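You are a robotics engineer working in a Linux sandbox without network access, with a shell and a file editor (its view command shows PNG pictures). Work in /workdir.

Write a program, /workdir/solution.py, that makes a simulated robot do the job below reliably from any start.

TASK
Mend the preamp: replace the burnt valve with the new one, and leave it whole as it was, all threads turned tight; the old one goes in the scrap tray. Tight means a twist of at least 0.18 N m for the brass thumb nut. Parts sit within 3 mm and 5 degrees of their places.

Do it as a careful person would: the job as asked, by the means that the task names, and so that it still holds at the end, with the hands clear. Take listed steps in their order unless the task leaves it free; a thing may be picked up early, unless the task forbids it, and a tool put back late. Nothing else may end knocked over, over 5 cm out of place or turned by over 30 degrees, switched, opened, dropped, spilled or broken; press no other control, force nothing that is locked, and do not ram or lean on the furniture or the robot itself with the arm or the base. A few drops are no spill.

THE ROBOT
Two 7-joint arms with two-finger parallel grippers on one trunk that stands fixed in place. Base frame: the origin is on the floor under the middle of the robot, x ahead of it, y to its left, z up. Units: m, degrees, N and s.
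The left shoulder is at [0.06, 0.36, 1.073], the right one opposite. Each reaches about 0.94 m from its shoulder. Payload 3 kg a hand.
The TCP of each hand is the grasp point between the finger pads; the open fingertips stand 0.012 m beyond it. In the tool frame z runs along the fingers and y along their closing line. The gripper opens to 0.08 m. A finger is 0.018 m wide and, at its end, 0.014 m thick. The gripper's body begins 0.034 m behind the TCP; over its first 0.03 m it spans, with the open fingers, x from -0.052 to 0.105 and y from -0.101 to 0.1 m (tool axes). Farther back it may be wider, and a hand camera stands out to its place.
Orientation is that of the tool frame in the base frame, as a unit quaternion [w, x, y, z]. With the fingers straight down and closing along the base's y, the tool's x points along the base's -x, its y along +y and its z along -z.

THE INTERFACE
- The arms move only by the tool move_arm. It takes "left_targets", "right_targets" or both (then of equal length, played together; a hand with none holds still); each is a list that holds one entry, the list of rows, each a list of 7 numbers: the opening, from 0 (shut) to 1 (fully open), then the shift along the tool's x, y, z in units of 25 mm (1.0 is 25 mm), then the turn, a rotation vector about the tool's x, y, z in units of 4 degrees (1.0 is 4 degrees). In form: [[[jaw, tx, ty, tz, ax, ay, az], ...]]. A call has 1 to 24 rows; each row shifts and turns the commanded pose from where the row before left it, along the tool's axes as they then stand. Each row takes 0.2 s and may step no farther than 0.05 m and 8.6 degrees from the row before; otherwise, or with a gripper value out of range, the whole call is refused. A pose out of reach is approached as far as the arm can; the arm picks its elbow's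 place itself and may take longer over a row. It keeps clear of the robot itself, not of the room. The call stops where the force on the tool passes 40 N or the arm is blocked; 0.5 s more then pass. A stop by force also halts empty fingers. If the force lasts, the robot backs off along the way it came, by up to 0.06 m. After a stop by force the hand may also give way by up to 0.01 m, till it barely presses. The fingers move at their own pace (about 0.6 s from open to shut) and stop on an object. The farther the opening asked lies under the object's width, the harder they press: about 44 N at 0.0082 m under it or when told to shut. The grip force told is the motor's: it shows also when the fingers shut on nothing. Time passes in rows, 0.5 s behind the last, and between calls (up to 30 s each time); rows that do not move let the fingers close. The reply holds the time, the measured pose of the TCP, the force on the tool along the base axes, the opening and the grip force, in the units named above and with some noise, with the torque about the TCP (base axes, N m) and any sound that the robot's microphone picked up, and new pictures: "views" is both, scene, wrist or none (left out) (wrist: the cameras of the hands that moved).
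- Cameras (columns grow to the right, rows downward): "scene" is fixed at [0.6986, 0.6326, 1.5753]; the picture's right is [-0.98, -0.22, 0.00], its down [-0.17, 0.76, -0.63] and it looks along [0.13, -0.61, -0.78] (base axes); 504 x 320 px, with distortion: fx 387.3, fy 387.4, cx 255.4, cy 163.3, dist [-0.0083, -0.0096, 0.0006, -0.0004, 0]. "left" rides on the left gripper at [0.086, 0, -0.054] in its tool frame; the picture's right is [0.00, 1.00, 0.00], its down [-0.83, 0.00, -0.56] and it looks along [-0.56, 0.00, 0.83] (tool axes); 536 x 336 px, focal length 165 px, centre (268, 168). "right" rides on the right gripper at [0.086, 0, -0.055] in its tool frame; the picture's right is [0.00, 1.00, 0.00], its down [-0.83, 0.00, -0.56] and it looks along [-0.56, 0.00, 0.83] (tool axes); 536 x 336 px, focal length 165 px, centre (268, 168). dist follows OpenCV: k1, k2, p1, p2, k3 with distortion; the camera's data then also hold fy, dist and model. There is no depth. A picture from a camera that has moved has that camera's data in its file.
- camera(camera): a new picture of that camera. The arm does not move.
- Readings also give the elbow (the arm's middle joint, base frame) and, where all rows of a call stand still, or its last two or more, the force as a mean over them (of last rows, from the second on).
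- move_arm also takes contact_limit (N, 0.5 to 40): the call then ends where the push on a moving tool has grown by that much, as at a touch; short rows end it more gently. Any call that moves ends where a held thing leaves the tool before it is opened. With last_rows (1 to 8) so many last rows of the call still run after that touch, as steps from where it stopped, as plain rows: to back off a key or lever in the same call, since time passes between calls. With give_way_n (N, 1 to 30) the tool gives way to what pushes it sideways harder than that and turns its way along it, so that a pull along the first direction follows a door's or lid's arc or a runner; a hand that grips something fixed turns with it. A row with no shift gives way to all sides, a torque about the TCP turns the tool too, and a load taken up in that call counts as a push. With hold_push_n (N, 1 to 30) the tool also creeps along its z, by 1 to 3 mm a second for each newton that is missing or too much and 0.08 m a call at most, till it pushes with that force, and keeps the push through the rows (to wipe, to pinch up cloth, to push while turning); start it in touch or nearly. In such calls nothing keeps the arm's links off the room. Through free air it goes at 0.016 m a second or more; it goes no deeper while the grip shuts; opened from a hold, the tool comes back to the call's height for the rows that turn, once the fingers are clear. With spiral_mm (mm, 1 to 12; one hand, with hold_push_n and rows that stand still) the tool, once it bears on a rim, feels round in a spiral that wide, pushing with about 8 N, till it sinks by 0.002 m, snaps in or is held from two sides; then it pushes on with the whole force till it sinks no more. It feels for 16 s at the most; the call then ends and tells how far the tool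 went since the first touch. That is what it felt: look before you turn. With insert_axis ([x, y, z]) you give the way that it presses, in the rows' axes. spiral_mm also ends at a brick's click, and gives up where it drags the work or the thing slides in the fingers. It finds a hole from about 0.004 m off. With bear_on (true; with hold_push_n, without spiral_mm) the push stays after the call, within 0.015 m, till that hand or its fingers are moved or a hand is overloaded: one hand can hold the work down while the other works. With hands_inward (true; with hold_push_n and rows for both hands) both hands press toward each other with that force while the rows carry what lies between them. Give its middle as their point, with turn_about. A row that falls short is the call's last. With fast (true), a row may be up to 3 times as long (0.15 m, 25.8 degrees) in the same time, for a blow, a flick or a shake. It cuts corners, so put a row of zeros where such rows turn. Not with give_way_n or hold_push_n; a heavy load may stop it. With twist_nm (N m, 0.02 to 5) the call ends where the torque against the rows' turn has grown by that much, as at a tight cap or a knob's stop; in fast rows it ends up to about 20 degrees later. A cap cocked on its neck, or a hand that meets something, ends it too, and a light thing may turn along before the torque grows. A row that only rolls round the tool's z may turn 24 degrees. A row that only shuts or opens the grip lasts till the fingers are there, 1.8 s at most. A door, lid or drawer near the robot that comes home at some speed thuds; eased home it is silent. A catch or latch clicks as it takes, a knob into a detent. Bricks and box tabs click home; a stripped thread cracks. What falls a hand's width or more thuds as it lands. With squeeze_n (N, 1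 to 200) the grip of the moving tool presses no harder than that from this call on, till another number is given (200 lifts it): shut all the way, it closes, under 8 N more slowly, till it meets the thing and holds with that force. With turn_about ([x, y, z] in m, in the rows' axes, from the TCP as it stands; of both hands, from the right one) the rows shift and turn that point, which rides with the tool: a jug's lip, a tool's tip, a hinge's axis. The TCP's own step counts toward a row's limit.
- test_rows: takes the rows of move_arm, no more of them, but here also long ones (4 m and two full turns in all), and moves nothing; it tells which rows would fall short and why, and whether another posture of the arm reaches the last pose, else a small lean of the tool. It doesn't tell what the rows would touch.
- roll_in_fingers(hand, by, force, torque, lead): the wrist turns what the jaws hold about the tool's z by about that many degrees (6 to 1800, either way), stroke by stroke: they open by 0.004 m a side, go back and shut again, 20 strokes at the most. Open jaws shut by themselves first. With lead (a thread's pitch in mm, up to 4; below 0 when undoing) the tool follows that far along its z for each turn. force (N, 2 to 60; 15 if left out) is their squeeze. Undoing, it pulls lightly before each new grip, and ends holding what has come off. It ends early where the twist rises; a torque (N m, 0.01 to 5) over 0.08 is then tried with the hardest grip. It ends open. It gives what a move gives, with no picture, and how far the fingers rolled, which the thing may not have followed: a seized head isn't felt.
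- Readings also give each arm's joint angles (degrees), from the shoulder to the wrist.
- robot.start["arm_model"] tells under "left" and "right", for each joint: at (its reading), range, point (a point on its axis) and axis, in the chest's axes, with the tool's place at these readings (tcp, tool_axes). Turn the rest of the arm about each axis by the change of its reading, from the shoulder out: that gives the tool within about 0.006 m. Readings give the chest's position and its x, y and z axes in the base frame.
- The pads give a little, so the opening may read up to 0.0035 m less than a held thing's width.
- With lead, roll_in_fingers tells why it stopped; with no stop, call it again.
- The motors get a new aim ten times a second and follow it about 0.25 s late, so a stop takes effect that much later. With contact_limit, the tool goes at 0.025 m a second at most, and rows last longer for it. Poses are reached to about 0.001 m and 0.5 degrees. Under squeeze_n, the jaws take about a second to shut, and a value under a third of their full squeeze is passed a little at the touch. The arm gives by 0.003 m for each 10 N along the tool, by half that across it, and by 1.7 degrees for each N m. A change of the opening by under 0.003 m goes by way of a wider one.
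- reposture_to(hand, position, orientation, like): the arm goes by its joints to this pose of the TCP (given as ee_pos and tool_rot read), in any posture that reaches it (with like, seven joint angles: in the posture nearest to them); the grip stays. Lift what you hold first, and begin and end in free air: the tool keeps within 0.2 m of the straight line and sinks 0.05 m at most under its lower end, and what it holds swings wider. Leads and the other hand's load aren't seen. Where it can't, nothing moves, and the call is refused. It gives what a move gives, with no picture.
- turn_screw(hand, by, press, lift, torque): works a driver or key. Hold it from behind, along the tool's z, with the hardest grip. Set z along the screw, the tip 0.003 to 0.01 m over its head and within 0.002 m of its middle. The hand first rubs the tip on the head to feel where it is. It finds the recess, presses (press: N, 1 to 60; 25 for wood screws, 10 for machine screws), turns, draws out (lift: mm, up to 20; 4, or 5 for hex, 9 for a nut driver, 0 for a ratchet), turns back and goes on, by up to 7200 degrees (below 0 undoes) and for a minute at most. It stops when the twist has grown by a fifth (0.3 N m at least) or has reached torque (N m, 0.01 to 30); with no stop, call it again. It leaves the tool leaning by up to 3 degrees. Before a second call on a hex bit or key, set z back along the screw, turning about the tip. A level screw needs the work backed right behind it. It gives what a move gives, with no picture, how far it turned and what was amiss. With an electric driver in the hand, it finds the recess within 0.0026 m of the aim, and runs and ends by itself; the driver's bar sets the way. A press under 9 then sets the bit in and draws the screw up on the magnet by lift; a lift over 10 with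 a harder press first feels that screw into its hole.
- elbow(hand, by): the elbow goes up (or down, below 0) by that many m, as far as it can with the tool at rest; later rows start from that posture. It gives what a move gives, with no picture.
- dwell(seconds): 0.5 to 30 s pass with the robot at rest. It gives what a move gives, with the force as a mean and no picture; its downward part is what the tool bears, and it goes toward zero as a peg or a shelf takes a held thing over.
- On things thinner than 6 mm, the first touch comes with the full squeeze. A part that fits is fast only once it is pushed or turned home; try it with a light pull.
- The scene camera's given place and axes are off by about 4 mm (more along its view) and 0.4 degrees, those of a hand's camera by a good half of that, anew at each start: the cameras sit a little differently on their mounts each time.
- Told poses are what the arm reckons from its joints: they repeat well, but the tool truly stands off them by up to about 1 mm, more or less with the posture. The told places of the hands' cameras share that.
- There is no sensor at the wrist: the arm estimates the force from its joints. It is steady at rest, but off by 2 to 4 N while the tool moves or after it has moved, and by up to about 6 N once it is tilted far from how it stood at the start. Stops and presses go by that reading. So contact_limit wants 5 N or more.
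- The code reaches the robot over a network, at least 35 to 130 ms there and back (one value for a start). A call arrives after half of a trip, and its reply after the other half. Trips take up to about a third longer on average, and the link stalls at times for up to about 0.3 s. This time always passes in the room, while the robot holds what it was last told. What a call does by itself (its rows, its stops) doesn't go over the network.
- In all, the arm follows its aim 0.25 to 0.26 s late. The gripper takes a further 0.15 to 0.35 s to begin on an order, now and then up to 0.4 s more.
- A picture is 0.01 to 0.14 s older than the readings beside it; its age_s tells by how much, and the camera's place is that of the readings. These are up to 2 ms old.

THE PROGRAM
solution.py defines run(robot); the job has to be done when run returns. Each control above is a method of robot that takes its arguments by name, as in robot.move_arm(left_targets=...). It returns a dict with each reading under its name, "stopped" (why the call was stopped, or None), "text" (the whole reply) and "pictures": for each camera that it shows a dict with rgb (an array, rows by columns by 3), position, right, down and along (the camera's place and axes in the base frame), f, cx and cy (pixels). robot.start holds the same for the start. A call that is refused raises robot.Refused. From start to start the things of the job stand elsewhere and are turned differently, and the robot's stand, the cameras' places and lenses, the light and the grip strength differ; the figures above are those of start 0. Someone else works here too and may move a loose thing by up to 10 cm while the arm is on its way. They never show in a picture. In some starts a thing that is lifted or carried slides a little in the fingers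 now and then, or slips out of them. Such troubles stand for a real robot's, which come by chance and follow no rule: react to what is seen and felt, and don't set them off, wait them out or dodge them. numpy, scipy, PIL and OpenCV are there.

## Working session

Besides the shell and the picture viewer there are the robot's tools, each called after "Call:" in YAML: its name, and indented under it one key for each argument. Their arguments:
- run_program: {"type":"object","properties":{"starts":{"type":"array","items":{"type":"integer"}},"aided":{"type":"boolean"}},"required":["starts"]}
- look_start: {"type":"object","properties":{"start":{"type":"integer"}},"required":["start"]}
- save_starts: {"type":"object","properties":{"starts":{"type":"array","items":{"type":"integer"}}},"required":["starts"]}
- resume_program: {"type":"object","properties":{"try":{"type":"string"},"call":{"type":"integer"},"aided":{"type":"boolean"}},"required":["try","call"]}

Start 0 reads:
t: 0.0
left_ee_pos: [0.5712, 0.3818, 1.075]
left_tool_rot: [0.0, 0.0, 1.0, 0.0]
left_force: [0.0, 0.0, 0.0]
left_torque: [0.0, 0.0, 0.0]
left_finger_gap: 0.08
left_gripper_force: 0.0
left_joint angles: [-0.9, -6.2, -1.5, 125.2, -0.2, 61.0, -2.3]
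left_elbow: [0.1079, 0.3628, 1.3961]
right_ee_pos: [0.5081, -0.1592, 1.1256]
right_tool_rot: [0.0, 0.0, 1.0, 0.0]
right_force: [0.0, 0.0, 0.0]
right_torque: [0.0, 0.0, 0.0]
right_finger_gap: 0.08
right_gripper_force: 0.1
right_joint angles: [17.1, -11.9, 6.6, 123.7, 1.5, 68.1, 23.0]
right_elbow: [0.0721, -0.347, 1.399]
chest position: [0.0001, -0.0, 1.0731]
chest axes: [[1.0, -0.0004, 0.0], [0.0004, 1.0, 0.0], [0.0, 0.0, 1.0]]
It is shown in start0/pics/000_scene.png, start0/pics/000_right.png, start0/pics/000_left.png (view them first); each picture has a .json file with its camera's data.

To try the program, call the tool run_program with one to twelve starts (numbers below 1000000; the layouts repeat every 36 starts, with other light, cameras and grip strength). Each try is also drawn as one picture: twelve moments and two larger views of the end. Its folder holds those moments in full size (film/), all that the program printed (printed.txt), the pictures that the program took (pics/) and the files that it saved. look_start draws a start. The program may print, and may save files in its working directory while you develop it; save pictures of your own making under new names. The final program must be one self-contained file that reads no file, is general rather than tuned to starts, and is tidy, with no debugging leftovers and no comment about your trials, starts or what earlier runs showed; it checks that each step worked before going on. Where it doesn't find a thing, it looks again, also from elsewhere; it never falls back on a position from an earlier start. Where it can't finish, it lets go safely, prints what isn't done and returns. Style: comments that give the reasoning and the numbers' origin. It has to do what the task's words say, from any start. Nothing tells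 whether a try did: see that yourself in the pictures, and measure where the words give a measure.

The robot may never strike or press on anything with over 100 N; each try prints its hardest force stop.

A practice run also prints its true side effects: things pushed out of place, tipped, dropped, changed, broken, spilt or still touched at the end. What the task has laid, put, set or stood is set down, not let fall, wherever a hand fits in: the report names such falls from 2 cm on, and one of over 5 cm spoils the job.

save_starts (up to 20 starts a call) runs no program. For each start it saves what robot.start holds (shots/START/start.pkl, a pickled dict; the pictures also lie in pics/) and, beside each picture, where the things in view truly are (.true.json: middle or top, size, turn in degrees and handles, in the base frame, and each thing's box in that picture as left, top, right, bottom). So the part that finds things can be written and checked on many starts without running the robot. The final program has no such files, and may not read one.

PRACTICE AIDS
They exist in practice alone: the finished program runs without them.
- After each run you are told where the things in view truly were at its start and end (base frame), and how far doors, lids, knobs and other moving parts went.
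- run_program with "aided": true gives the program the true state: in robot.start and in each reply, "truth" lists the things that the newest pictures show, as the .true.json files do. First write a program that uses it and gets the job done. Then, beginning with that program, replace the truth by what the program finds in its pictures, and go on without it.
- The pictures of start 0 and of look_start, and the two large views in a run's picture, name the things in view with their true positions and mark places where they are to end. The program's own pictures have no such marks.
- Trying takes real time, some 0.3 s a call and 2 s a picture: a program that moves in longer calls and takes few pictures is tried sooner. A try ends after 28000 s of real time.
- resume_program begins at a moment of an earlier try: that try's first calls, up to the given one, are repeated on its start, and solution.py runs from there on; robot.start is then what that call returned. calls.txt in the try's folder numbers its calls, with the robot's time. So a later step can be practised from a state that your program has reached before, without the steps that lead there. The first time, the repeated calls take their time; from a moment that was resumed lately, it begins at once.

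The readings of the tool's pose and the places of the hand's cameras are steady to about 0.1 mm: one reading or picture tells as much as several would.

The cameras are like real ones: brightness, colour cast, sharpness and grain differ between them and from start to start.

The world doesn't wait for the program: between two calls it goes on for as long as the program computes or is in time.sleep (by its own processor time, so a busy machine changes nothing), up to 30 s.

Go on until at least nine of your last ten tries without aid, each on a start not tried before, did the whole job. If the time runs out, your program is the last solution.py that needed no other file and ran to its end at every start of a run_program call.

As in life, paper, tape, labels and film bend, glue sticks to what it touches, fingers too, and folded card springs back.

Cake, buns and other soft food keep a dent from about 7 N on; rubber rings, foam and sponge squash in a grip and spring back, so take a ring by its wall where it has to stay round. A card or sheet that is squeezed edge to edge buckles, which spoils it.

```bash
cd /workdir; ls -laR . | head -50; cat start0/pics/*.json; nproc; free -g; python3 -c "import cv2, numpy, scipy; print(cv2.__version__, numpy.__version__, scipy.__version__)"
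```

```text
.:
total 16
drwxr-xr-x  4 agent agent 4096 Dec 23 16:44 .
drwxr-xr-x 22 root  root  4096 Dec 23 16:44 ..
drwxr-xr-x  2 agent agent 4096 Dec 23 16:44 pics
drwxr-xr-x  3 agent agent 4096 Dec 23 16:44 start0

./pics:
total 8
drwxr-xr-x 2 agent agent 4096 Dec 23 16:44 .
drwxr-xr-x 4 agent agent 4096 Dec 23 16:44 ..

./start0:
total 12
drwxr-xr-x 3 agent agent 4096 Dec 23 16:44 .
drwxr-xr-x 4 agent agent 4096 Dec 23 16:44 ..
drwxr-xr-x 2 agent agent 4096 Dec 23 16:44 pics

./start0/pics:
total 748
drwxr-xr-x 2 agent agent   4096 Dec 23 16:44 .
drwxr-xr-x 3 agent agent   4096 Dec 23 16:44 ..
-rw-r--r-- 1 agent agent    194 Jan  1  1970 000_left.json
-rw-r--r-- 1 agent agent 252181 Jan  1  1970 000_left.png
-rw-r--r-- 1 agent agent    197 Jan  1  1970 000_right.json
-rw-r--r-- 1 agent agent 241791 Jan  1  1970 000_right.png
-rw-r--r-- 1 agent agent    279 Jan  1  1970 000_scene.json
-rw-r--r-- 1 agent agent 243727 Jan  1  1970 000_scene.png
{"position": [0.486, 0.3824, 1.1298], "right": [-0.0004, 1.0, -0.0014], "down": [0.8269, 0.001, 0.5624], "along": [0.5624, -0.001, -0.8269], "f": 165.1, "cx": 268.0, "cy": 168.0, "age_s": 0.105}{"position": [0.4229, -0.1599, 1.1812], "right": [0.0002, 1.0, -0.0014], "down": [0.8269, 0.0007, 0.5623], "along": [0.5623, -0.0013, -0.8269], "f": 165.1, "cx": 268.0, "cy": 168.0, "age_s": 0.112}{"position": [0.6986, 0.6326, 1.5753], "right": [-0.9765, -0.2157, 0.0], "down": [-0.1684, 0.7621, -0.6252], "along": [0.1349, -0.6104, -0.7805], "f": 387.3, "cx": 255.4, "cy": 163.3, "fy": 387.4, "dist": [-0.0083, -0.0096, 0.0006, -0.0004, 0], "model": "radial", "age_s": 0.121}2
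               total        used        free      shared  buff/cache   available
Mem:               3           0           3           0           0           3
Swap:              0           0           0
4.12.0 2.3.5 1.16.1
```

View /workdir/start0/pics/000_scene.png

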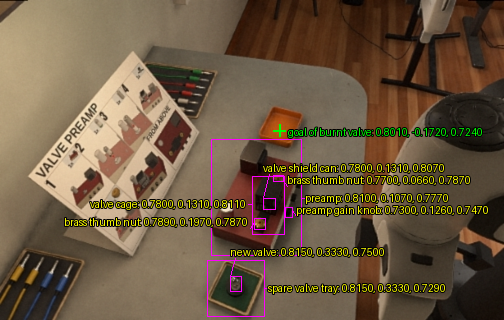

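View /workdir/start0/pics/000_right.png

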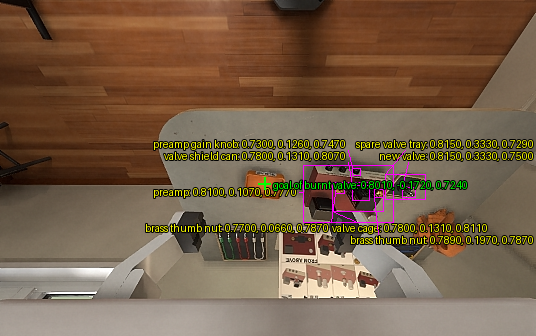

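View /workdir/start0/pics/000_left.png

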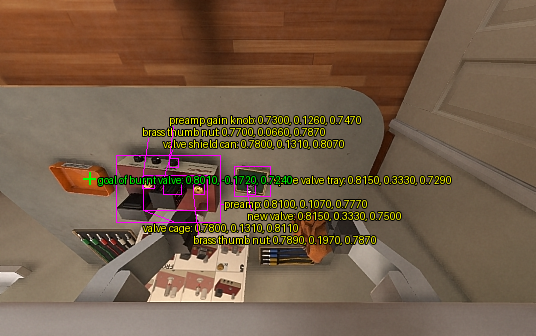

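Call:
save_starts:
  starts: [0,1,2,3,4,5,6,7,8,9,10,11,12,13,14,15,16,17,18,19]

```text
shots/0: start.pkl, pics/000_scene.true.json, pics/000_right.true.json, pics/000_left.true.json
shots/1: start.pkl, pics/000_scene.true.json, pics/000_right.true.json, pics/000_left.true.json
shots/2: start.pkl, pics/000_scene.true.json, pics/000_right.true.json, pics/000_left.true.json
shots/3: start.pkl, pics/000_scene.true.json, pics/000_right.true.json, pics/000_left.true.json
shots/4: start.pkl, pics/000_scene.true.json, pics/000_right.true.json, pics/000_left.true.json
shots/5: start.pkl, pics/000_scene.true.json, pics/000_right.true.json, pics/000_left.true.json
shots/6: start.pkl, pics/000_scene.true.json, pics/000_right.true.json, pics/000_left.true.json
shots/7: start.pkl, pics/000_scene.true.json, pics/000_right.true.json, pics/000_left.true.json
shots/8: start.pkl, pics/000_scene.true.json, pics/000_right.true.json, pics/000_left.true.json
shots/9: start.pkl, pics/000_scene.true.json, pics/000_right.true.json, pics/000_left.true.json
shots/10: start.pkl, pics/000_scene.true.json, pics/000_right.true.json, pics/000_left.true.json
shots/11: start.pkl, pics/000_scene.true.json, pics/000_right.true.json, pics/000_left.true.json
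shots/12: start.pkl, pics/000_scene.true.json, pics/000_right.true.json, pics/000_left.true.json
shots/13: start.pkl, pics/000_scene.true.json, pics/000_right.true.json, pics/000_left.true.json
shots/14: start.pkl, pics/000_scene.true.json, pics/000_right.true.json, pics/000_left.true.json
shots/15: start.pkl, pics/000_scene.true.json, pics/000_right.true.json, pics/000_left.true.json
shots/16: start.pkl, pics/000_scene.true.json, pics/000_right.true.json, pics/000_left.true.json
shots/17: start.pkl, pics/000_scene.true.json, pics/000_right.true.json, pics/000_left.true.json
shots/18: start.pkl, pics/000_scene.true.json, pics/000_right.true.json, pics/000_left.true.json
shots/19: start.pkl, pics/000_scene.true.json, pics/000_right.true.json, pics/000_left.true.json
```

```bash
cd /workdir; ls -R shots/0; cat shots/0/pics/000_scene.true.json; python3 -c "
import pickle
d=pickle.load(open('shots/0/start.pkl','rb'))
for k,v in d.items():
    if k=='pictures':
        for c,p in v.items(): print(c,{a:(b.shape if a=='rgb' else b) for a,b in p.items()})
    else: print(k,v)
"
```

```text
shots/0:
pics
start.pkl

shots/0/pics:
000_left.json
000_left.png
000_left.true.json
000_right.json
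000_right.png
000_right.true.json
000_scene.json
000_scene.png
000_scene.true.json
{"time_s": 0.0, "things": [{"name": "preamp", "centre": [0.81, 0.107, 0.777], "size": [0.25, 0.15, 0.114], "yaw": -98.0, "tilt": 0, "foot_top_z": [0.72, 0.834], "box": [211, 139, 301, 255]}, {"name": "valve cage", "centre": [0.78, 0.131, 0.811], "size": [0.164, 0.052, 0.07], "yaw": -98.0, "tilt": 0, "foot_top_z": [0.776, 0.846], "box": [252, 176, 284, 234]}, {"name": "new valve", "centre": [0.815, 0.333, 0.75], "size": [0.022, 0.022, 0.05], "yaw": -100.0, "tilt": 0, "foot_top_z": [0.725, 0.775], "box": [230, 276, 241, 291]}, {"name": "valve shield can", "centre": [0.78, 0.131, 0.807], "size": [0.033, 0.033, 0.058], "yaw": -98.0, "tilt": 0, "foot_top_z": [0.778, 0.836], "box": [263, 198, 275, 209]}, {"name": "brass thumb nut", "centre": [0.789, 0.197, 0.787], "size": [0.026, 0.026, 0.016], "yaw": -98.0, "tilt": 0, "foot_top_z": [0.779, 0.795], "box": [254, 218, 265, 229]}, {"name": "brass thumb nut", "centre": [0.77, 0.066, 0.787], "size": [0.026, 0.026, 0.016], "yaw": -98.0, "tilt": 0, "foot_top_z": [0.779, 0.795], "box": [273, 175, 283, 181]}, {"name": "scrap tray", "top": [0.801, -0.172, 0.724], "size": [0.124, 0.094], "yaw": -99.0}, {"name": "spare valve tray", "centre": [0.815, 0.333, 0.729], "size": [0.1, 0.1, 0.019], "yaw": -100.0, "tilt": 0, "foot_top_z": [0.72, 0.739], "box": [207, 260, 264, 316]}, {"name": "preamp gain knob", "centre": [0.73, 0.126, 0.747], "handles": [[0.729, 0.126, 0.747]], "moves": "turns", "axis": [0.99, -0.14, 0.0], "pivot": [0.737, 0.125, 0.747], "now": 47.0, "shut_open": [0.0, 300.0], "box": [285, 207, 292, 217]}]}stopped None
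text t: 0.0
left_ee_pos: [0.5712, 0.3818, 1.075]
left_tool_rot: [0.0, 0.0, 1.0, 0.0]
left_force: [0.0, 0.0, 0.0]
left_torque: [0.0, 0.0, 0.0]
left_finger_gap: 0.08
left_gripper_force: 0.0
left_joint angles: [-0.9, -6.2, -1.5, 125.2, -0.2, 61.0, -2.3]
left_elbow: [0.1079, 0.3628, 1.3961]
right_ee_pos: [0.5081, -0.1592, 1.1256]
right_tool_rot: [0.0, 0.0, 1.0, 0.0]
right_force: [0.0, 0.0, 0.0]
right_torque: [0.0, 0.0, 0.0]
right_finger_gap: 0.08
right_gripper_force: 0.1
right_joint angles: [17.1, -11.9, 6.6, 123.7, 1.5, 68.1, 23.0]
right_elbow: [0.0721, -0.347, 1.399]
chest position: [0.0001, -0.0, 1.0731]
chest axes: [[1.0, -0.0004, 0.0], [0.0004, 1.0, 0.0], [0.0, 0.0, 1.0]]
t 0.0
left_ee_pos [0.5712, 0.3818, 1.075]
left_tool_rot [0.0, 0.0, 1.0, 0.0]
left_force [0.0, 0.0, 0.0]
left_torque [0.0, 0.0, 0.0]
left_finger_gap 0.08
left_gripper_force 0.0
left_joint angles [-0.9, -6.2, -1.5, 125.2, -0.2, 61.0, -2.3]
left_elbow [0.1079, 0.3628, 1.3961]
right_ee_pos [0.5081, -0.1592, 1.1256]
right_tool_rot [0.0, 0.0, 1.0, 0.0]
right_force [0.0, 0.0, 0.0]
right_torque [0.0, 0.0, 0.0]
right_finger_gap 0.08
right_gripper_force 0.1
right_joint angles [17.1, -11.9, 6.6, 123.7, 1.5, 68.1, 23.0]
right_elbow [0.0721, -0.347, 1.399]
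chest position [0.0001, -0.0, 1.0731]
chest axes [[1.0, -0.0004, 0.0], [0.0004, 1.0, 0.0], [0.0, 0.0, 1.0]]
scene {'position': array([0.6986, 0.6326, 1.5753]), 'right': array([-0.9765, -0.2157,  0.    ]), 'down': array([-0.1684,  0.7621, -0.6252]), 'along': array([ 0.1349, -0.6104, -0.7805]), 'f': 387.3, 'cx': 255.4, 'cy': 163.3, 'fy': 387.4, 'dist': array([-0.0083, -0.0096,  0.0006, -0.0004,  0.    ]), 'model': 'radial', 'age_s': 0.121, 'rgb': (320, 504, 3)}
right {'position': array([ 0.4229, -0.1599,  1.1812]), 'right': array([ 2.0e-04,  1.0e+00, -1.4e-03]), 'down': array([8.269e-01, 7.000e-04, 5.623e-01]), 'along': array([ 0.5623, -0.0013, -0.8269]), 'f': 165.1, 'cx': 268.0, 'cy': 168.0, 'age_s': 0.112, 'rgb': (336, 536, 3)}
left {'position': array([0.486 , 0.3824, 1.1298]), 'right': array([-4.0e-04,  1.0e+00, -1.4e-03]), 'down': array([0.8269, 0.001 , 0.5624]), 'along': array([ 0.5624, -0.001 , -0.8269]), 'f': 165.1, 'cx': 268.0, 'cy': 168.0, 'age_s': 0.105, 'rgb': (336, 536, 3)}
arm_model {'left': {'at': [-0.88, -6.24, -1.54, 125.25, -0.2, 61.0, -2.33], 'range': [[-164.0, 164.0], [-99.0, 99.0], [-164.0, 164.0], [6.0, 174.0], [-164.0, 164.0], [-33.0, 179.0], [-209.0, 119.0]], 'point': [[0.06, 0.36, 0.0], [0.06, 0.36, 0.0], [0.0256, 0.3595, 0.3141], [0.1076, 0.363, 0.3231], [0.4831, 0.3785, 0.209], [0.4831, 0.3785, 0.209], [0.571, 0.382, 0.102]], 'axis': [[0.0, 0.0, -1.0], [-0.0153, 0.9999, 0.0], [0.1087, 0.0017, -0.9941], [-0.0421, 0.9991, -0.0029], [-0.8738, -0.0354, 0.485], [-0.0404, 0.9992, 0.0001], [0.0002, -0.0001, 1.0]], 'slides': [False, False, False, False, False, False, False], 'tcp': [0.571, 0.382, 0.002], 'tool_axes': [[-1.0, 0.0002, 0.0002], [0.0002, 1.0, 0.0001], [-0.0002, 0.0001, -1.0]]}, 'right': {'at': [17.08, -11.87, 6.58, 123.68, 1.45, 68.13, 22.99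], 'range': [[-164.0, 164.0], [-99.0, 99.0], [-164.0, 164.0], [6.0, 174.0], [-164.0, 164.0], [-33.0, 179.0], [-209.0, 119.0]], 'point': [[0.06, -0.36, 0.0], [0.06, -0.36, 0.0], [-0.0021, -0.3791, 0.3092], [0.0718, -0.3465, 0.3261], [0.4273, -0.1935, 0.2595], [0.4273, -0.1935, 0.2595], [0.5083, -0.1591, 0.1525]], 'axis': [[0.0, 0.0, 1.0], [-0.2937, 0.9559, 0.0], [-0.1966, -0.0604, 0.9786], [-0.399, 0.9167, -0.0236], [0.8543, 0.3623, -0.3727], [-0.3904, 0.9206, -0.0001], [-0.0001, -0.0001, -1.0]], 'slides': [False, False, False, False, False, False, False], 'tcp': [0.5083, -0.1591, 0.0525], 'tool_axes': [[-1.0, 0.0002, 0.0001], [0.0002, 1.0, -0.0001], [-0.0001, -0.0001, -1.0]]}}
```

Call:
save_starts:
  starts: [20,21,22,23,24,25,26,27,28,29,30,31,32,33,34,35]

```text
shots/20: start.pkl, pics/000_scene.true.json, pics/000_right.true.json, pics/000_left.true.json
shots/21: start.pkl, pics/000_scene.true.json, pics/000_right.true.json, pics/000_left.true.json
shots/22: start.pkl, pics/000_scene.true.json, pics/000_right.true.json, pics/000_left.true.json
shots/23: start.pkl, pics/000_scene.true.json, pics/000_right.true.json, pics/000_left.true.json
shots/24: start.pkl, pics/000_scene.true.json, pics/000_right.true.json, pics/000_left.true.json
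shots/25: start.pkl, pics/000_scene.true.json, pics/000_right.true.json, pics/000_left.true.json
shots/26: start.pkl, pics/000_scene.true.json, pics/000_right.true.json, pics/000_left.true.json
shots/27: start.pkl, pics/000_scene.true.json, pics/000_right.true.json, pics/000_left.true.json
shots/28: start.pkl, pics/000_scene.true.json, pics/000_right.true.json, pics/000_left.true.json
shots/29: start.pkl, pics/000_scene.true.json, pics/000_right.true.json, pics/000_left.true.json
shots/30: start.pkl, pics/000_scene.true.json, pics/000_right.true.json, pics/000_left.true.json
shots/31: start.pkl, pics/000_scene.true.json, pics/000_right.true.json, pics/000_left.true.json
shots/32: start.pkl, pics/000_scene.true.json, pics/000_right.true.json, pics/000_left.true.json
shots/33: start.pkl, pics/000_scene.true.json, pics/000_right.true.json, pics/000_left.true.json
shots/34: start.pkl, pics/000_scene.true.json, pics/000_right.true.json, pics/000_left.true.json
shots/35: start.pkl, pics/000_scene.true.json, pics/000_right.true.json, pics/000_left.true.json
```

```bash
cd /workdir; cat > tr.py <<'E'
import json,pickle,numpy as np
for s in range(36):
    T={}
    for c in ['scene','left','right']:
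        for t in json.load(open(f'shots/{s}/pics/000_{c}.true.json'))['things']:
            p=t.get('centre',t.get('top'))
            T[(t['name'],tuple(p))]=t
    d=pickle.load(open(f'shots/{s}/start.pkl','rb'))
    print(s, 'L',d['left_ee_pos'],'R',d['right_ee_pos'],'cam',d['pictures']['scene']['position'], d['pictures']['scene']['f'], d['pictures']['left']['f'], d['chest position'])
    for (n,p),t in T.items():
        if n in ('preamp gain knob',): continue
        print('    ',n,p,t.get('size'),t.get('yaw'),t.get('foot_top_z'))
E
python3 tr.py | head -150
```

```text
0 L [0.5712, 0.3818, 1.075] R [0.5081, -0.1592, 1.1256] cam [0.6986 0.6326 1.5753] 387.3 165.1 [0.0001, -0.0, 1.0731]
     preamp (0.81, 0.107, 0.777) [0.25, 0.15, 0.114] -98.0 [0.72, 0.834]
     valve cage (0.78, 0.131, 0.811) [0.164, 0.052, 0.07] -98.0 [0.776, 0.846]
     new valve (0.815, 0.333, 0.75) [0.022, 0.022, 0.05] -100.0 [0.725, 0.775]
     valve shield can (0.78, 0.131, 0.807) [0.033, 0.033, 0.058] -98.0 [0.778, 0.836]
     brass thumb nut (0.789, 0.197, 0.787) [0.026, 0.026, 0.016] -98.0 [0.779, 0.795]
     brass thumb nut (0.77, 0.066, 0.787) [0.026, 0.026, 0.016] -98.0 [0.779, 0.795]
     scrap tray (0.801, -0.172, 0.724) [0.124, 0.094] -99.0 None
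     spare valve tray (0.815, 0.333, 0.729) [0.1, 0.1, 0.019] -100.0 [0.72, 0.739]
1 L [0.4948, 0.2623, 1.0344] R [0.6021, -0.1323, 1.1068] cam [0.4698 0.4489 1.5992] 354.5 165.1 [-0.0002, 0.0, 1.0731]
     preamp (0.78, 0.112, 0.777) [0.25, 0.15, 0.114] -82.0 [0.72, 0.834]
     valve cage (0.744, 0.127, 0.811) [0.164, 0.052, 0.07] -82.0 [0.776, 0.846]
     new valve (0.797, 0.348, 0.75) [0.022, 0.022, 0.05] -102.0 [0.725, 0.775]
     valve shield can (0.744, 0.127, 0.807) [0.033, 0.033, 0.058] -82.0 [0.778, 0.836]
     brass thumb nut (0.735, 0.193, 0.787) [0.026, 0.026, 0.016] -82.0 [0.779, 0.795]
     brass thumb nut (0.753, 0.062, 0.787) [0.026, 0.026, 0.016] -82.0 [0.779, 0.795]
     scrap tray (0.795, -0.172, 0.724) [0.124, 0.094] -109.0 None
     preamp level knob (0.71, 0.019, 0.747) None None None
     preamp bass knob (0.704, 0.064, 0.747) None None None
     scrap tray (0.795, -0.172, 0.734) [0.13, 0.1, 0.028] -109.0 [0.72, 0.748]
     spare valve tray (0.797, 0.348, 0.729) [0.1, 0.1, 0.019] -102.0 [0.72, 0.739]
2 L [0.4549, 0.3188, 1.0646] R [0.6532, -0.2189, 1.1087] cam [0.5279 0.6521 1.5249] 407.9 165.1 [-0.0001, 0.0001, 1.073]
     preamp (0.811, 0.093, 0.777) [0.25, 0.15, 0.114] -83.0 [0.72, 0.834]
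     valve cage (0.775, 0.108, 0.811) [0.164, 0.052, 0.07] -83.0 [0.776, 0.846]
     new valve (0.818, 0.355, 0.75) [0.022, 0.022, 0.05] -108.0 [0.725, 0.775]
     valve shield can (0.775, 0.108, 0.807) [0.033, 0.033, 0.058] -83.0 [0.778, 0.836]
     brass thumb nut (0.767, 0.174, 0.787) [0.026, 0.026, 0.016] -83.0 [0.779, 0.795]
     brass thumb nut (0.783, 0.043, 0.787) [0.026, 0.026, 0.016] -83.0 [0.779, 0.795]
     scrap tray (0.79, -0.161, 0.724) [0.124, 0.094] -89.0 None
     scrap tray (0.79, -0.161, 0.734) [0.13, 0.1, 0.028] -89.0 [0.72, 0.748]
     preamp level knob (0.74, 0.001, 0.747) None None None
3 L [0.5452, 0.3891, 1.0975] R [0.6206, -0.1926, 1.0968] cam [ 0.5808 -0.6045  1.9227] 430.6 165.1 [-0.0, -0.0001, 1.0731]
     preamp (0.791, 0.095, 0.777) [0.25, 0.15, 0.114] -111.0 [0.72, 0.834]
     valve cage (0.767, 0.126, 0.811) [0.164, 0.052, 0.07] -111.0 [0.776, 0.846]
     new valve (0.805, 0.347, 0.75) [0.022, 0.022, 0.05] -104.0 [0.725, 0.775]
     valve shield can (0.767, 0.126, 0.807) [0.033, 0.033, 0.058] -111.0 [0.778, 0.836]
     brass thumb nut (0.79, 0.188, 0.787) [0.026, 0.026, 0.016] -111.0 [0.779, 0.795]
     brass thumb nut (0.743, 0.065, 0.787) [0.026, 0.026, 0.016] -111.0 [0.779, 0.795]
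     scrap tray (0.822, -0.145, 0.724) [0.124, 0.094] -91.0 None
     scrap tray (0.822, -0.145, 0.734) [0.13, 0.1, 0.028] -91.0 [0.72, 0.748]
     preamp level knob (0.685, 0.048, 0.747) None None None
4 L [0.5735, 0.3877, 1.0415] R [0.63, -0.1326, 1.0861] cam [0.5166 0.7727 1.3681] 419.3 165.1 [-0.0001, 0.0, 1.073]
     preamp (0.805, 0.093, 0.777) [0.25, 0.15, 0.114] -97.0 [0.72, 0.834]
     valve cage (0.773, 0.117, 0.811) [0.164, 0.052, 0.07] -97.0 [0.776, 0.846]
     new valve (0.804, 0.364, 0.75) [0.022, 0.022, 0.05] -124.0 [0.725, 0.775]
     valve shield can (0.773, 0.117, 0.807) [0.033, 0.033, 0.058] -97.0 [0.778, 0.836]
     brass thumb nut (0.781, 0.182, 0.787) [0.026, 0.026, 0.016] -97.0 [0.779, 0.795]
     brass thumb nut (0.766, 0.051, 0.787) [0.026, 0.026, 0.016] -97.0 [0.779, 0.795]
     scrap tray (0.801, -0.165, 0.724) [0.124, 0.094] -78.0 None
     preamp level knob (0.713, 0.021, 0.747) None None None
     spare valve tray (0.804, 0.364, 0.729) [0.1, 0.1, 0.019] -124.0 [0.72, 0.739]
     scrap tray (0.801, -0.165, 0.734) [0.13, 0.1, 0.028] -78.0 [0.72, 0.748]
     preamp bass knob (0.719, 0.065, 0.747) None None None
5 L [0.5076, 0.2453, 1.1031] R [0.5515, -0.1042, 1.0563] cam [ 0.5075 -0.3856  1.5754] 357.1 165.1 [-0.0, -0.0001, 1.0729]
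     preamp (0.804, 0.108, 0.777) [0.25, 0.15, 0.114] -84.0 [0.72, 0.834]
     valve cage (0.769, 0.124, 0.811) [0.164, 0.052, 0.07] -84.0 [0.776, 0.846]
     new valve (0.796, 0.33, 0.75) [0.022, 0.022, 0.05] -67.0 [0.725, 0.775]
     valve shield can (0.769, 0.124, 0.807) [0.033, 0.033, 0.058] -84.0 [0.778, 0.836]
     brass thumb nut (0.762, 0.19, 0.787) [0.026, 0.026, 0.016] -84.0 [0.779, 0.795]
     brass thumb nut (0.775, 0.058, 0.787) [0.026, 0.026, 0.016] -84.0 [0.779, 0.795]
     scrap tray (0.793, -0.151, 0.724) [0.124, 0.094] -104.0 None
     preamp level knob (0.731, 0.017, 0.747) None None None
     preamp bass knob (0.726, 0.062, 0.747) None None None
     scrap tray (0.793, -0.151, 0.734) [0.13, 0.1, 0.028] -104.0 [0.72, 0.748]
6 L [0.4365, 0.298, 1.0751] R [0.6174, -0.1797, 1.0955] cam [0.3136 0.6204 1.4413] 430.6 165.1 [0.0001, 0.0, 1.0731]
     preamp (0.807, 0.086, 0.777) [0.25, 0.15, 0.114] -77.0 [0.72, 0.834]
     valve cage (0.77, 0.098, 0.811) [0.164, 0.052, 0.07] -77.0 [0.776, 0.846]
     new valve (0.822, 0.365, 0.75) [0.022, 0.022, 0.05] -59.0 [0.725, 0.775]
     valve shield can (0.77, 0.098, 0.807) [0.033, 0.033, 0.058] -77.0 [0.778, 0.836]
     brass thumb nut (0.755, 0.162, 0.787) [0.026, 0.026, 0.016] -77.0 [0.779, 0.795]
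     brass thumb nut (0.784, 0.033, 0.787) [0.026, 0.026, 0.016] -77.0 [0.779, 0.795]
     scrap tray (0.824, -0.15, 0.724) [0.124, 0.094] -68.0 None
     preamp level knob (0.745, -0.013, 0.747) None None None
     scrap tray (0.824, -0.15, 0.734) [0.13, 0.1, 0.028] -68.0 [0.72, 0.748]
     preamp bass knob (0.735, 0.031, 0.747) None None None
7 L [0.5889, 0.2767, 1.0583] R [0.63, -0.2063, 1.049] cam [ 0.655  -0.535   1.4961] 330.5 165.1 [0.0001, 0.0001, 1.0731]
     preamp (0.796, 0.095, 0.777) [0.25, 0.15, 0.114] -76.0 [0.72, 0.834]
     valve cage (0.758, 0.106, 0.811) [0.164, 0.052, 0.07] -76.0 [0.776, 0.846]
     new valve (0.805, 0.331, 0.75) [0.022, 0.022, 0.05] -114.0 [0.725, 0.775]
     valve shield can (0.758, 0.106, 0.807) [0.033, 0.033, 0.058] -76.0 [0.778, 0.836]
     brass thumb nut (0.741, 0.17, 0.787) [0.026, 0.026, 0.016] -76.0 [0.779, 0.795]
     brass thumb nut (0.774, 0.042, 0.787) [0.026, 0.026, 0.016] -76.0 [0.779, 0.795]
     scrap tray (0.824, -0.187, 0.724) [0.124, 0.094] -107.0 None
     scrap tray (0.824, -0.187, 0.734) [0.13, 0.1, 0.028] -107.0 [0.72, 0.748]
     preamp level knob (0.737, -0.005, 0.747) None None None
     preamp bass knob (0.725, 0.038, 0.747) None None None
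     spare valve tray (0.805, 0.331, 0.729) [0.1, 0.1, 0.019] -114.0 [0.72, 0.739]
8 L [0.4617, 0.2275, 1.1276] R [0.5411, -0.089, 1.1162] cam [0.5066 0.7562 1.3735] 404.8 165.1 [0.0, -0.0002, 1.073]
     preamp (0.791, 0.104, 0.777) [0.25, 0.15, 0.114] -104.0 [0.72, 0.834]
     valve cage (0.763, 0.131, 0.811) [0.164, 0.052, 0.07] -104.0 [0.776, 0.846]
     new valve (0.819, 0.359, 0.75) [0.022, 0.022, 0.05] -97.0 [0.725, 0.775]
     valve shield can (0.763, 0.131, 0.807) [0.033, 0.033, 0.058] -104.0 [0.778, 0.836]
     brass thumb nut (0.779, 0.195, 0.787) [0.026, 0.026, 0.016] -104.0 [0.779, 0.795]
     brass thumb nut (0.747, 0.067, 0.787) [0.026, 0.026, 0.016] -104.0 [0.779, 0.795]
     scrap tray (0.816, -0.13, 0.724) [0.124, 0.094] -106.0 None
     preamp level knob (0.691, 0.043, 0.747) None None None
     preamp bass knob (0.702, 0.087, 0.747) None None None
9 L [0.5023, 0.3359, 1.0774] R [0.5579, -0.1276, 1.1055] cam [0.3486 0.7881 1.8145] 430.6 165.1 [-0.0001, 0.0001, 1.0732]
     preamp (0.805, 0.113, 0.777) [0.25, 0.15, 0.114] -91.0 [0.72, 0.834]
     valve cage (0.771, 0.134, 0.811) [0.164, 0.052, 0.07] -91.0 [0.776, 0.846]
     new valve (0.806, 0.337, 0.75) [0.022, 0.022, 0.05] -94.0 [0.725, 0.775]
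     valve shield can (0.771, 0.134, 0.807) [0.033, 0.033, 0.058] -91.0 [0.778, 0.836]
     brass thumb nut (0.772, 0.2, 0.787) [0.026, 0.026, 0.016] -91.0 [0.779, 0.795]
     brass thumb nut (0.77, 0.068, 0.787) [0.026, 0.026, 0.016] -91.0 [0.779, 0.795]
     scrap tray (0.801, -0.116, 0.724) [0.124, 0.094] -68.0 None
     preamp level knob (0.722, 0.032, 0.747) None None None
     preamp bass knob (0.722, 0.077, 0.747) None None None
     scrap tray (0.801, -0.116, 0.734) [0.13, 0.1, 0.028] -68.0 [0.72, 0.748]
10 L [0.4984, 0.3017, 1.1214] R [0.5345, -0.1625, 1.1243] cam [0.4314 0.632  1.4863] 421.2 165.1 [-0.0001, -0.0001, 1.073]
     preamp (0.792, 0.102, 0.777) [0.25, 0.15, 0.114] -99.0 [0.72, 0.834]
     valve cage (0.761, 0.127, 0.811) [0.164, 0.052, 0.07] -99.0 [0.776, 0.846]
     new valve (0.793, 0.324, 0.75) [0.022, 0.022, 0.05] -72.0 [0.725, 0.775]
     valve shield can (0.761, 0.127, 0.807) [0.033, 0.033, 0.058] -99.0 [0.778, 0.836]
     brass thumb nut (0.772, 0.192, 0.787) [0.026, 0.026, 0.016] -99.0 [0.779, 0.795]
     brass thumb nut (0.751, 0.062, 0.787) [0.026, 0.026, 0.016] -99.0 [0.779, 0.795]
     scrap tray (0.8, -0.17, 0.724) [0.124, 0.094] -94.0 None
11 L [0.557, 0.3881, 1.0289] R [0.6443, -0.2064, 1.076] cam [0.5905 0.6011 1.5723] 404.8 165.1 [0.0002, 0.0001, 1.0729]
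     preamp (0.807, 0.11, 0.777) [0.25, 0.15, 0.114] -90.0 [0.72, 0.834]
     valve cage (0.774, 0.13, 0.811) [0.164, 0.052, 0.07] -90.0 [0.776, 0.846]
     new valve (0.798, 0.352, 0.75) [0.022, 0.022, 0.05] -98.0 [0.725, 0.775]
     valve shield can (0.774, 0.13, 0.807) [0.033, 0.033, 0.058] -90.0 [0.778, 0.836]
     brass thumb nut (0.774, 0.196, 0.787) [0.026, 0.026, 0.016] -90.0 [0.779, 0.795]
     brass thumb nut (0.773, 0.064, 0.787) [0.026, 0.026, 0.016] -90.0 [0.779, 0.795]
     scrap tray (0.802, -0.119, 0.724) [0.124, 0.094] -84.0 None
     spare valve tray (0.798, 0.352, 0.729) [0.1, 0.1, 0.019] -98.0 [0.72, 0.739]
     scrap tray (0.802, -0.119, 0.734) [0.13, 0.1, 0.028] -84.0 [0.72, 0.748]
     preamp level knob (0.725, 0.028, 0.747) None None None
     preamp bass knob (0.725, 0.073, 0.747) None None None
12 L [0.4625, 0.2668, 1.1225] R [0.6074, -0.2023, 1.0437] cam [0.5654 0.665  1.5218] 391.9 165.1 [-0.0, 0.0001, 1.0729]
     preamp (0.791, 0.098, 0.777) [0.25, 0.15, 0.114] -106.0 [0.72, 0.834]
     valve cage (0.764, 0.127, 0.811) [0.164, 0.052, 0.07] -106.0 [0.776, 0.846]
     new valve (0.794, 0.357, 0.75) [0.022, 0.022, 0.05] -82.0 [0.725, 0.775]
     valve shield can (0.764, 0.127, 0.807) [0.033, 0.033, 0.058] -106.0 [0.778, 0.836]
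     brass thumb nut (0.783, 0.191, 0.787) [0.026, 0.026, 0.016] -106.0 [0.779, 0.795]
     brass thumb nut (0.746, 0.064, 0.787) [0.026, 0.026, 0.016] -106.0 [0.779, 0.795]
     scrap tray (0.818, -0.16, 0.724) [0.124, 0.094] -97.0 None
     scrap tray (0.818, -0.16, 0.734) [0.13, 0.1, 0.028] -97.0 [0.72, 0.748]
     preamp level knob (0.689, 0.042, 0.747) None None None
     preamp bass knob (0.702, 0.086, 0.747) None None None
13 L [0.5027, 0.3171, 1.0307] R [0.6675, -0.2068, 1.0455] cam [0.5753 0.7148 1.4089] 401.0 165.1 [-0.0001, -0.0, 1.073]
     preamp (0.799, 0.088, 0.777) [0.25, 0.15, 0.114] -80.0 [0.72, 0.834]
     valve cage (0.762, 0.102, 0.811) [0.164, 0.052, 0.07] -80.0 [0.776, 0.846]
     new valve (0.794, 0.325, 0.75) [0.022, 0.022, 0.05] -89.0 [0.725, 0.775]
     valve shield can (0.762, 0.102, 0.807) [0.033, 0.033, 0.058] -80.0 [0.778, 0.836]
     brass thumb nut (0.75, 0.167, 0.787) [0.026, 0.026, 0.016] -80.0 [0.779, 0.795]
     brass thumb nut (0.773, 0.037, 0.787) [0.026, 0.026, 0.016] -80.0 [0.779, 0.795]
     scrap tray (0.809, -0.176, 0.724) [0.124, 0.094] -67.0 None
     scrap tray (0.809, -0.176, 0.734) [0.13, 0.1, 0.028] -67.0 [0.72, 0.748]
     preamp level knob (0.732, -0.007, 0.747) None None None
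     preamp bass knob (0.724, 0.037, 0.747) None None NoneTraceback (most recent call last):
  File "/workdir/tr.py", line 12, in <module>
    print('    ',n,p,t.get('size'),t.get('yaw'),t.get('foot_top_z'))
    ~~~~~^^^^^^^^^^^^^^^^^^^^^^^^^^^^^^^^^^^^^^^^^^^^^^^^^^^^^^^^^^^
BrokenPipeError: [Errno 32] Broken pipe
```

```bash
cd /workdir; python3 -c "
import pickle,numpy as np
from PIL import Image
for k in range(3):
    ims=[pickle.load(open(f'shots/{s}/start.pkl','rb'))['pictures']['scene']['rgb'] for s in range(12*k,12*k+12)]
    Image.fromarray(np.vstack([np.hstack(ims[i*3:i*3+3]) for i in range(4)])).save(f'm{k}.png')
"
```

```text
(no output)
```

View /workdir/m0.png

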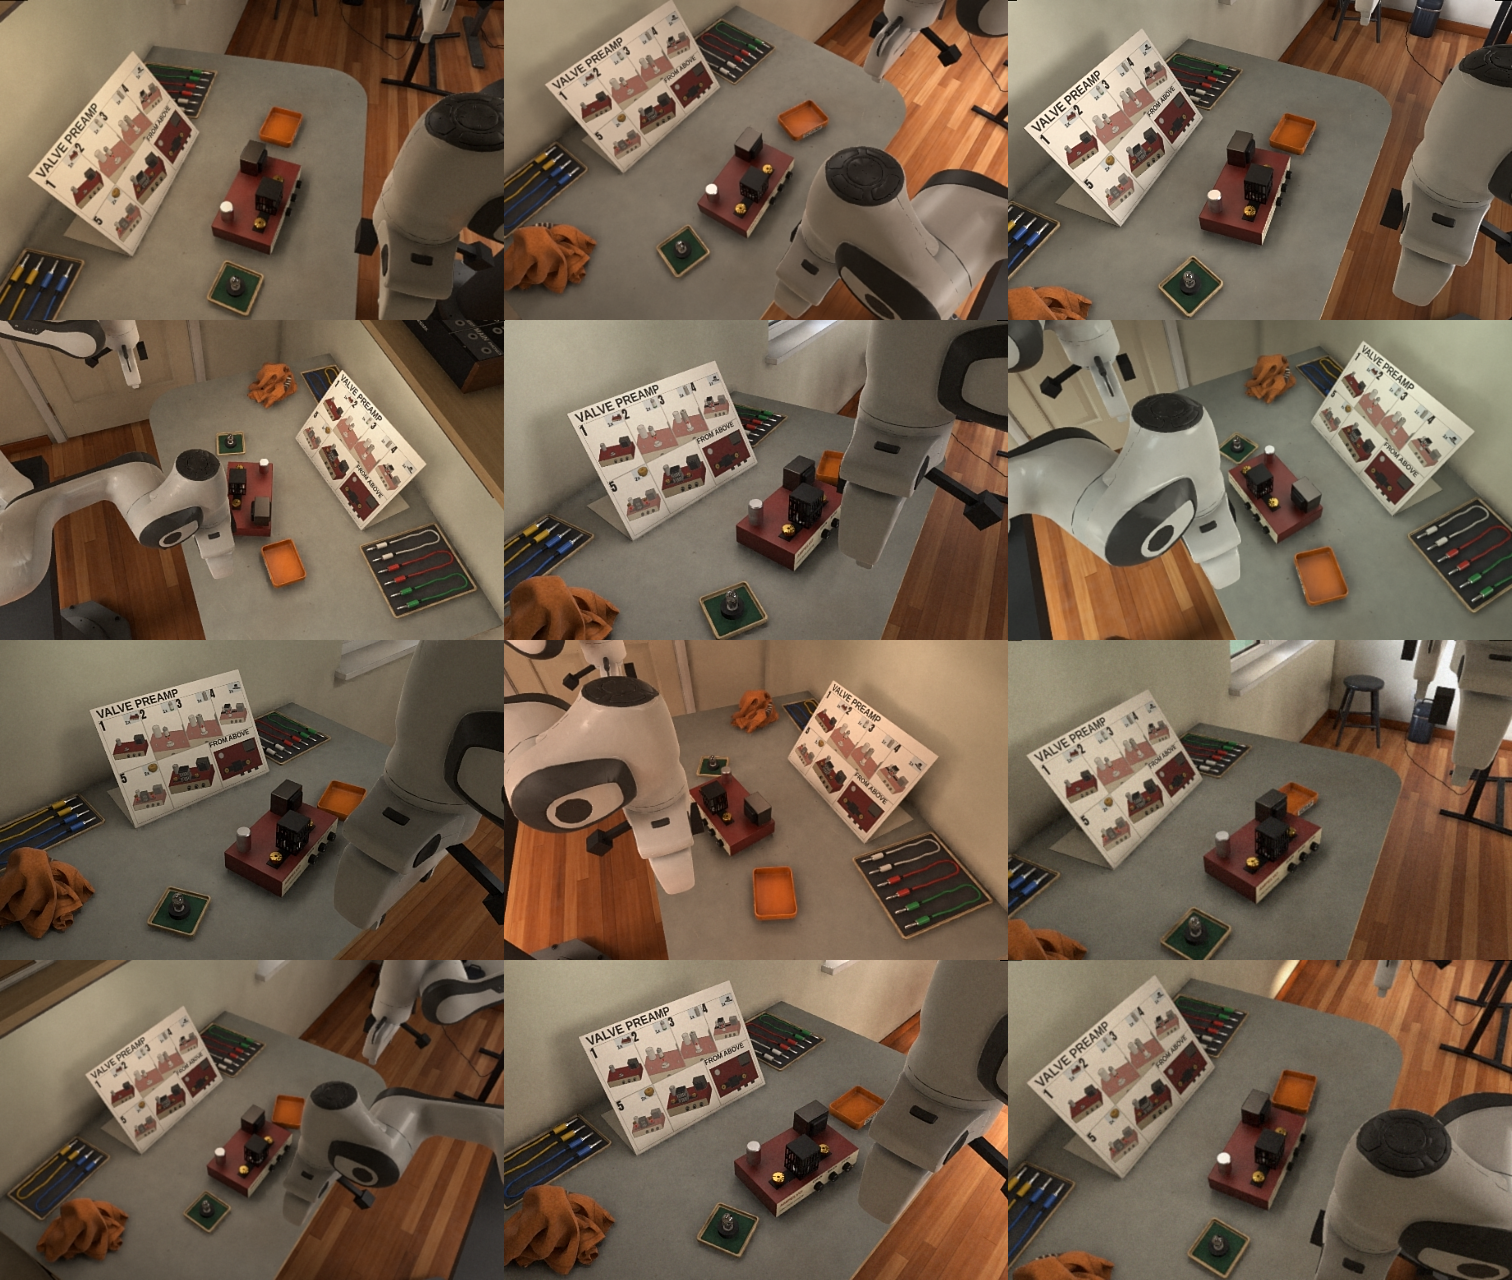

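View /workdir/m1.png

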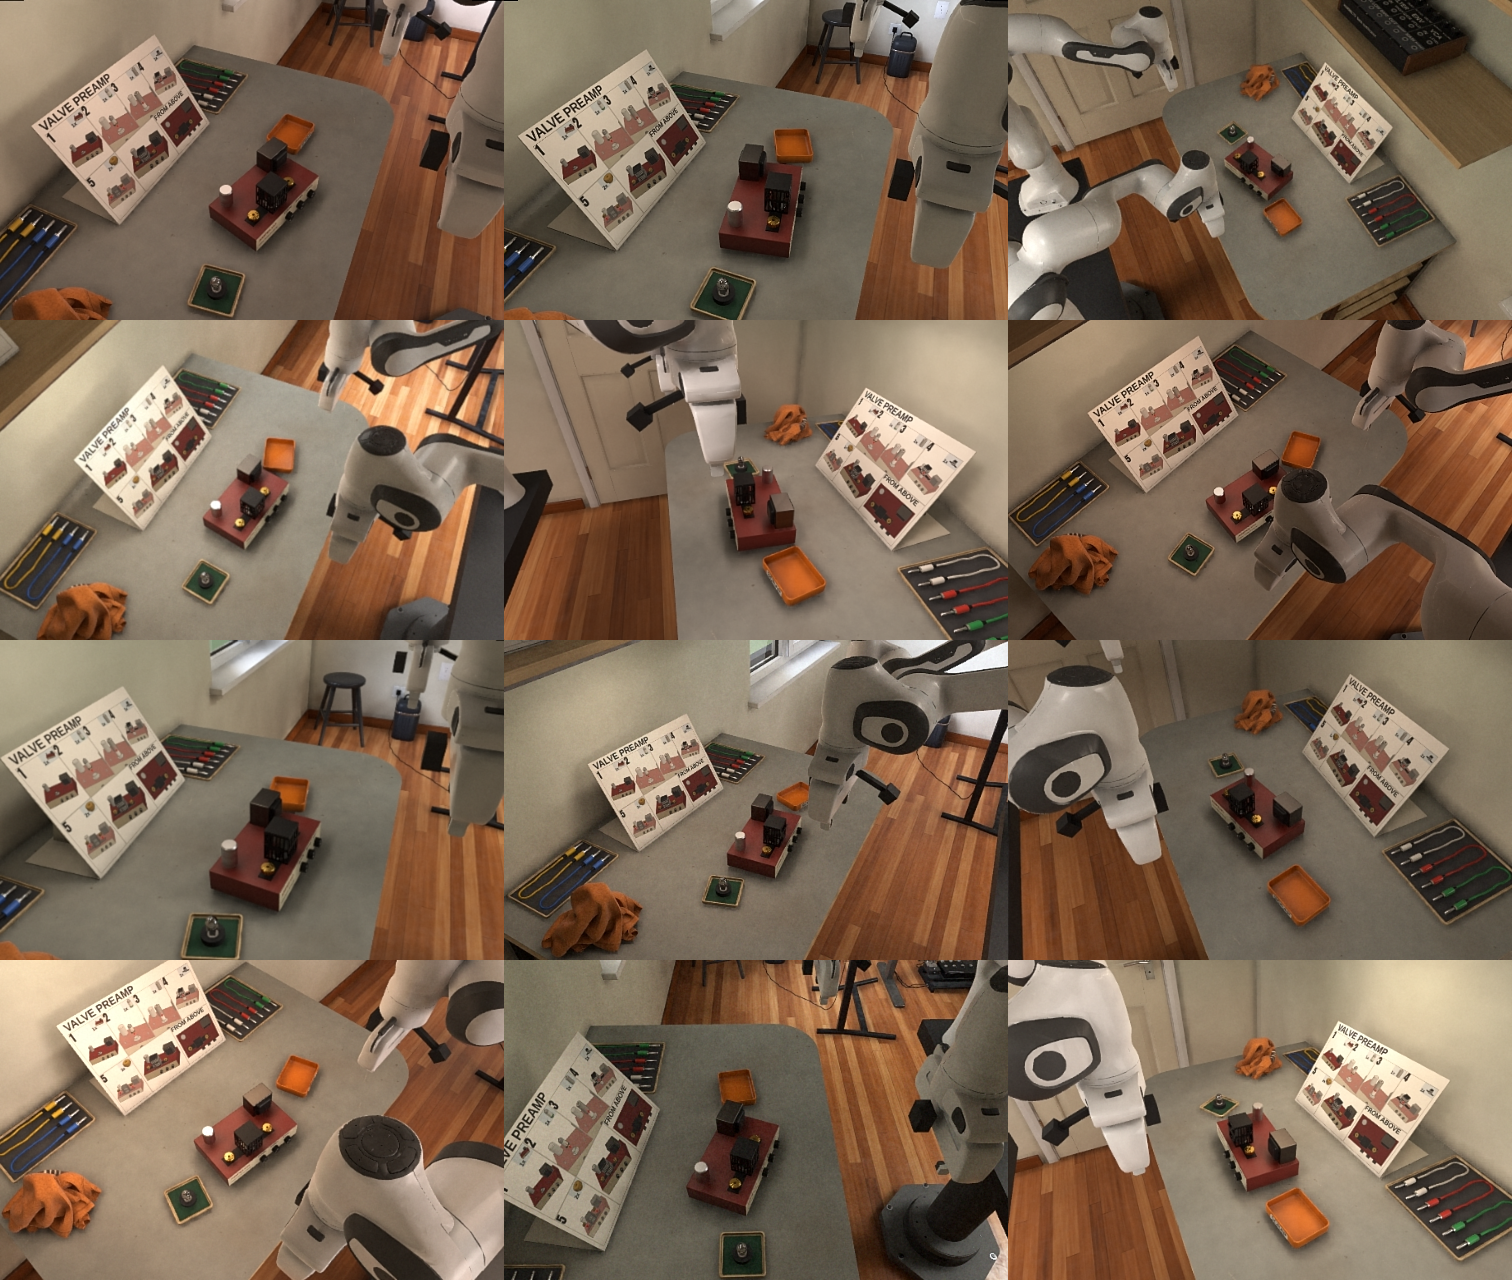

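```bash
cd /workdir; python3 - <<'E'
import json,pickle,numpy as np
A={}
for s in range(36):
    T={}
    for c in ['scene','left','right']:
        for t in json.load(open(f'shots/{s}/pics/000_{c}.true.json'))['things']:
            p=t.get('centre',t.get('top'))
            if 'centre' in t: A.setdefault(t['name'],[]).append(list(p)+[t.get('yaw',0)])
    d=pickle.load(open(f'shots/{s}/start.pkl','rb'))
    for h in ('left','right'):
        A.setdefault(h,[]).append(list(d[h+'_ee_pos'])+[0])
        A.setdefault(h+'q',[]).append(list(d[h+'_tool_rot']))
for k,v in A.items():
    v=np.array(v); print(k,v.min(0),v.max(0))
E
mkdir -p dev; cat > dev/lib.py <<'E'
import numpy as np, cv2
from scipy.spatial.transform import Rotation as Rot
def quat_to_R(q): return Rot.from_quat([q[1],q[2],q[3],q[0]]).as_matrix()
def R_to_quat(R):
    x,y,z,w=Rot.from_matrix(R).as_quat(); return [float(w),float(x),float(y),float(z)]
DOWN=np.diag([-1.,1.,-1.])
def Rz(d): return Rot.from_euler('z',d,degrees=True).as_matrix()
def Ry(d): return Rot.from_euler('y',d,degrees=True).as_matrix()
def Rx(d): return Rot.from_euler('x',d,degrees=True).as_matrix()
class Arm:
    def __init__(s,robot,side):
        s.robot=robot; s.side=side; s.take(robot.start); s.jaw=min(1,robot.start[side+'_finger_gap']/0.08)
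    def take(s,r):
        s.r=r; s.p=np.array(r[s.side+'_ee_pos']); s.R=quat_to_R(r[s.side+'_tool_rot']); s.F=np.array(r[s.side+'_force']); s.T=np.array(r[s.side+'_torque']); s.gap=r[s.side+'_finger_gap']; return r
    def rows(s,p,R,step=0.04,ang=7.,jaw=None,n=None):
        if jaw is not None: s.jaw=jaw
        d=np.array(p)-s.p; w=Rot.from_matrix(s.R.T@R).as_rotvec()
        n=n or max(1,int(np.ceil(max(np.linalg.norm(d)/step,np.degrees(np.linalg.norm(w))/ang))))
        out=[]
        for i in range(n):
            Ri=s.R@Rot.from_rotvec(w*i/n).as_matrix()
            out.append([float(s.jaw)]+(Ri.T@d/n/0.025).tolist()+(np.degrees(w)/n/4).tolist())
        return out
    def run(s,rows,**kw):
        for i in range(0,len(rows),24):
            r=s.take(s.robot.move_arm(**{s.side+'_targets':[rows[i:i+24]]},**kw))
            if r['stopped']: break
        return r
    def go(s,p,R=None,step=0.04,ang=7.,jaw=None,n=None,**kw):
        R=s.R if R is None else R
        r=s.run(s.rows(p,R,step,ang,jaw,n),**kw)
        print('go',np.round(p,4),'err',np.round((s.p-p)*1000,1),np.round(np.degrees(Rot.from_matrix(s.R@R.T).as_rotvec()),2),'F',s.F,'T',s.T,'gap',s.gap,r['stopped'])
        return r
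    def look(s):
        r=s.robot.camera(camera=s.side); return r['pictures'][s.side]
def things(r,name): return [t for t in r['truth'] if t['name']==name]
E
cat > dev/e1.py <<'E'
def run(robot):
    print(type(robot.start['truth']), robot.start['truth'])
    L=Arm(robot,'left')
    # board
    L.go([0.85,0.2,1.0],Ry(-25)@DOWN); L.look()
    L.go([0.93,0.2,0.98],Ry(-25)@DOWN); L.look()
    L.go([0.93,0.1,0.98],Ry(-25)@DOWN); L.look()
    L.go([0.93,0.0,0.98],Ry(-25)@DOWN); L.look()
    L.go([0.76,0.13,0.95],DOWN); L.look()
    L.go([0.76,0.13,0.88],DOWN); L.look()
    L.go([0.78,0.2,0.88],DOWN); r=L.look()
    L.go([0.80,0.333,0.88],DOWN); L.look()
    L.go([0.80,0.333,0.80],DOWN); L.look()
    print(L.r['text'])
    r=robot.camera(camera='scene'); print(r.keys(), r['text'])
E
cat dev/lib.py dev/e1.py > solution.py
```

```text
preamp [ 7.80e-01  8.00e-02  7.77e-01 -1.11e+02] [  0.815   0.113   0.777 -70.   ]
valve cage [ 7.44e-01  9.50e-02  8.11e-01 -1.11e+02] [  0.79    0.134   0.811 -70.   ]
new valve [   0.792    0.312    0.75  -124.   ] [  0.827   0.365   0.75  -59.   ]
valve shield can [ 7.44e-01  9.50e-02  8.07e-01 -1.11e+02] [  0.79    0.134   0.807 -70.   ]
brass thumb nut [ 7.27e-01  3.00e-02  7.87e-01 -1.11e+02] [  0.814   0.2     0.787 -70.   ]
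spare valve tray [   0.792    0.312    0.729 -124.   ] [  0.822   0.365   0.729 -59.   ]
preamp gain knob [0.698 0.071 0.747 0.   ] [0.741 0.137 0.747 0.   ]
left [0.4365 0.2275 1.0232 0.    ] [0.6021 0.3934 1.1317 0.    ]
leftq [-0.001 -0.001  1.     0.   ] [0.001 0.001 1.    0.001]
right [ 0.4781 -0.2244  1.0236  0.    ] [ 0.6675 -0.0814  1.1279  0.    ]
rightq [-0.001 -0.001  1.    -0.001] [0.001 0.002 1.    0.001]
preamp level knob [ 0.685 -0.016  0.747  0.   ] [0.761 0.053 0.747 0.   ]
preamp bass knob [0.698 0.031 0.747 0.   ] [0.746 0.095 0.747 0.   ]
scrap tray [   0.79    -0.187    0.734 -122.   ] [  0.827  -0.116   0.734 -67.   ]
```

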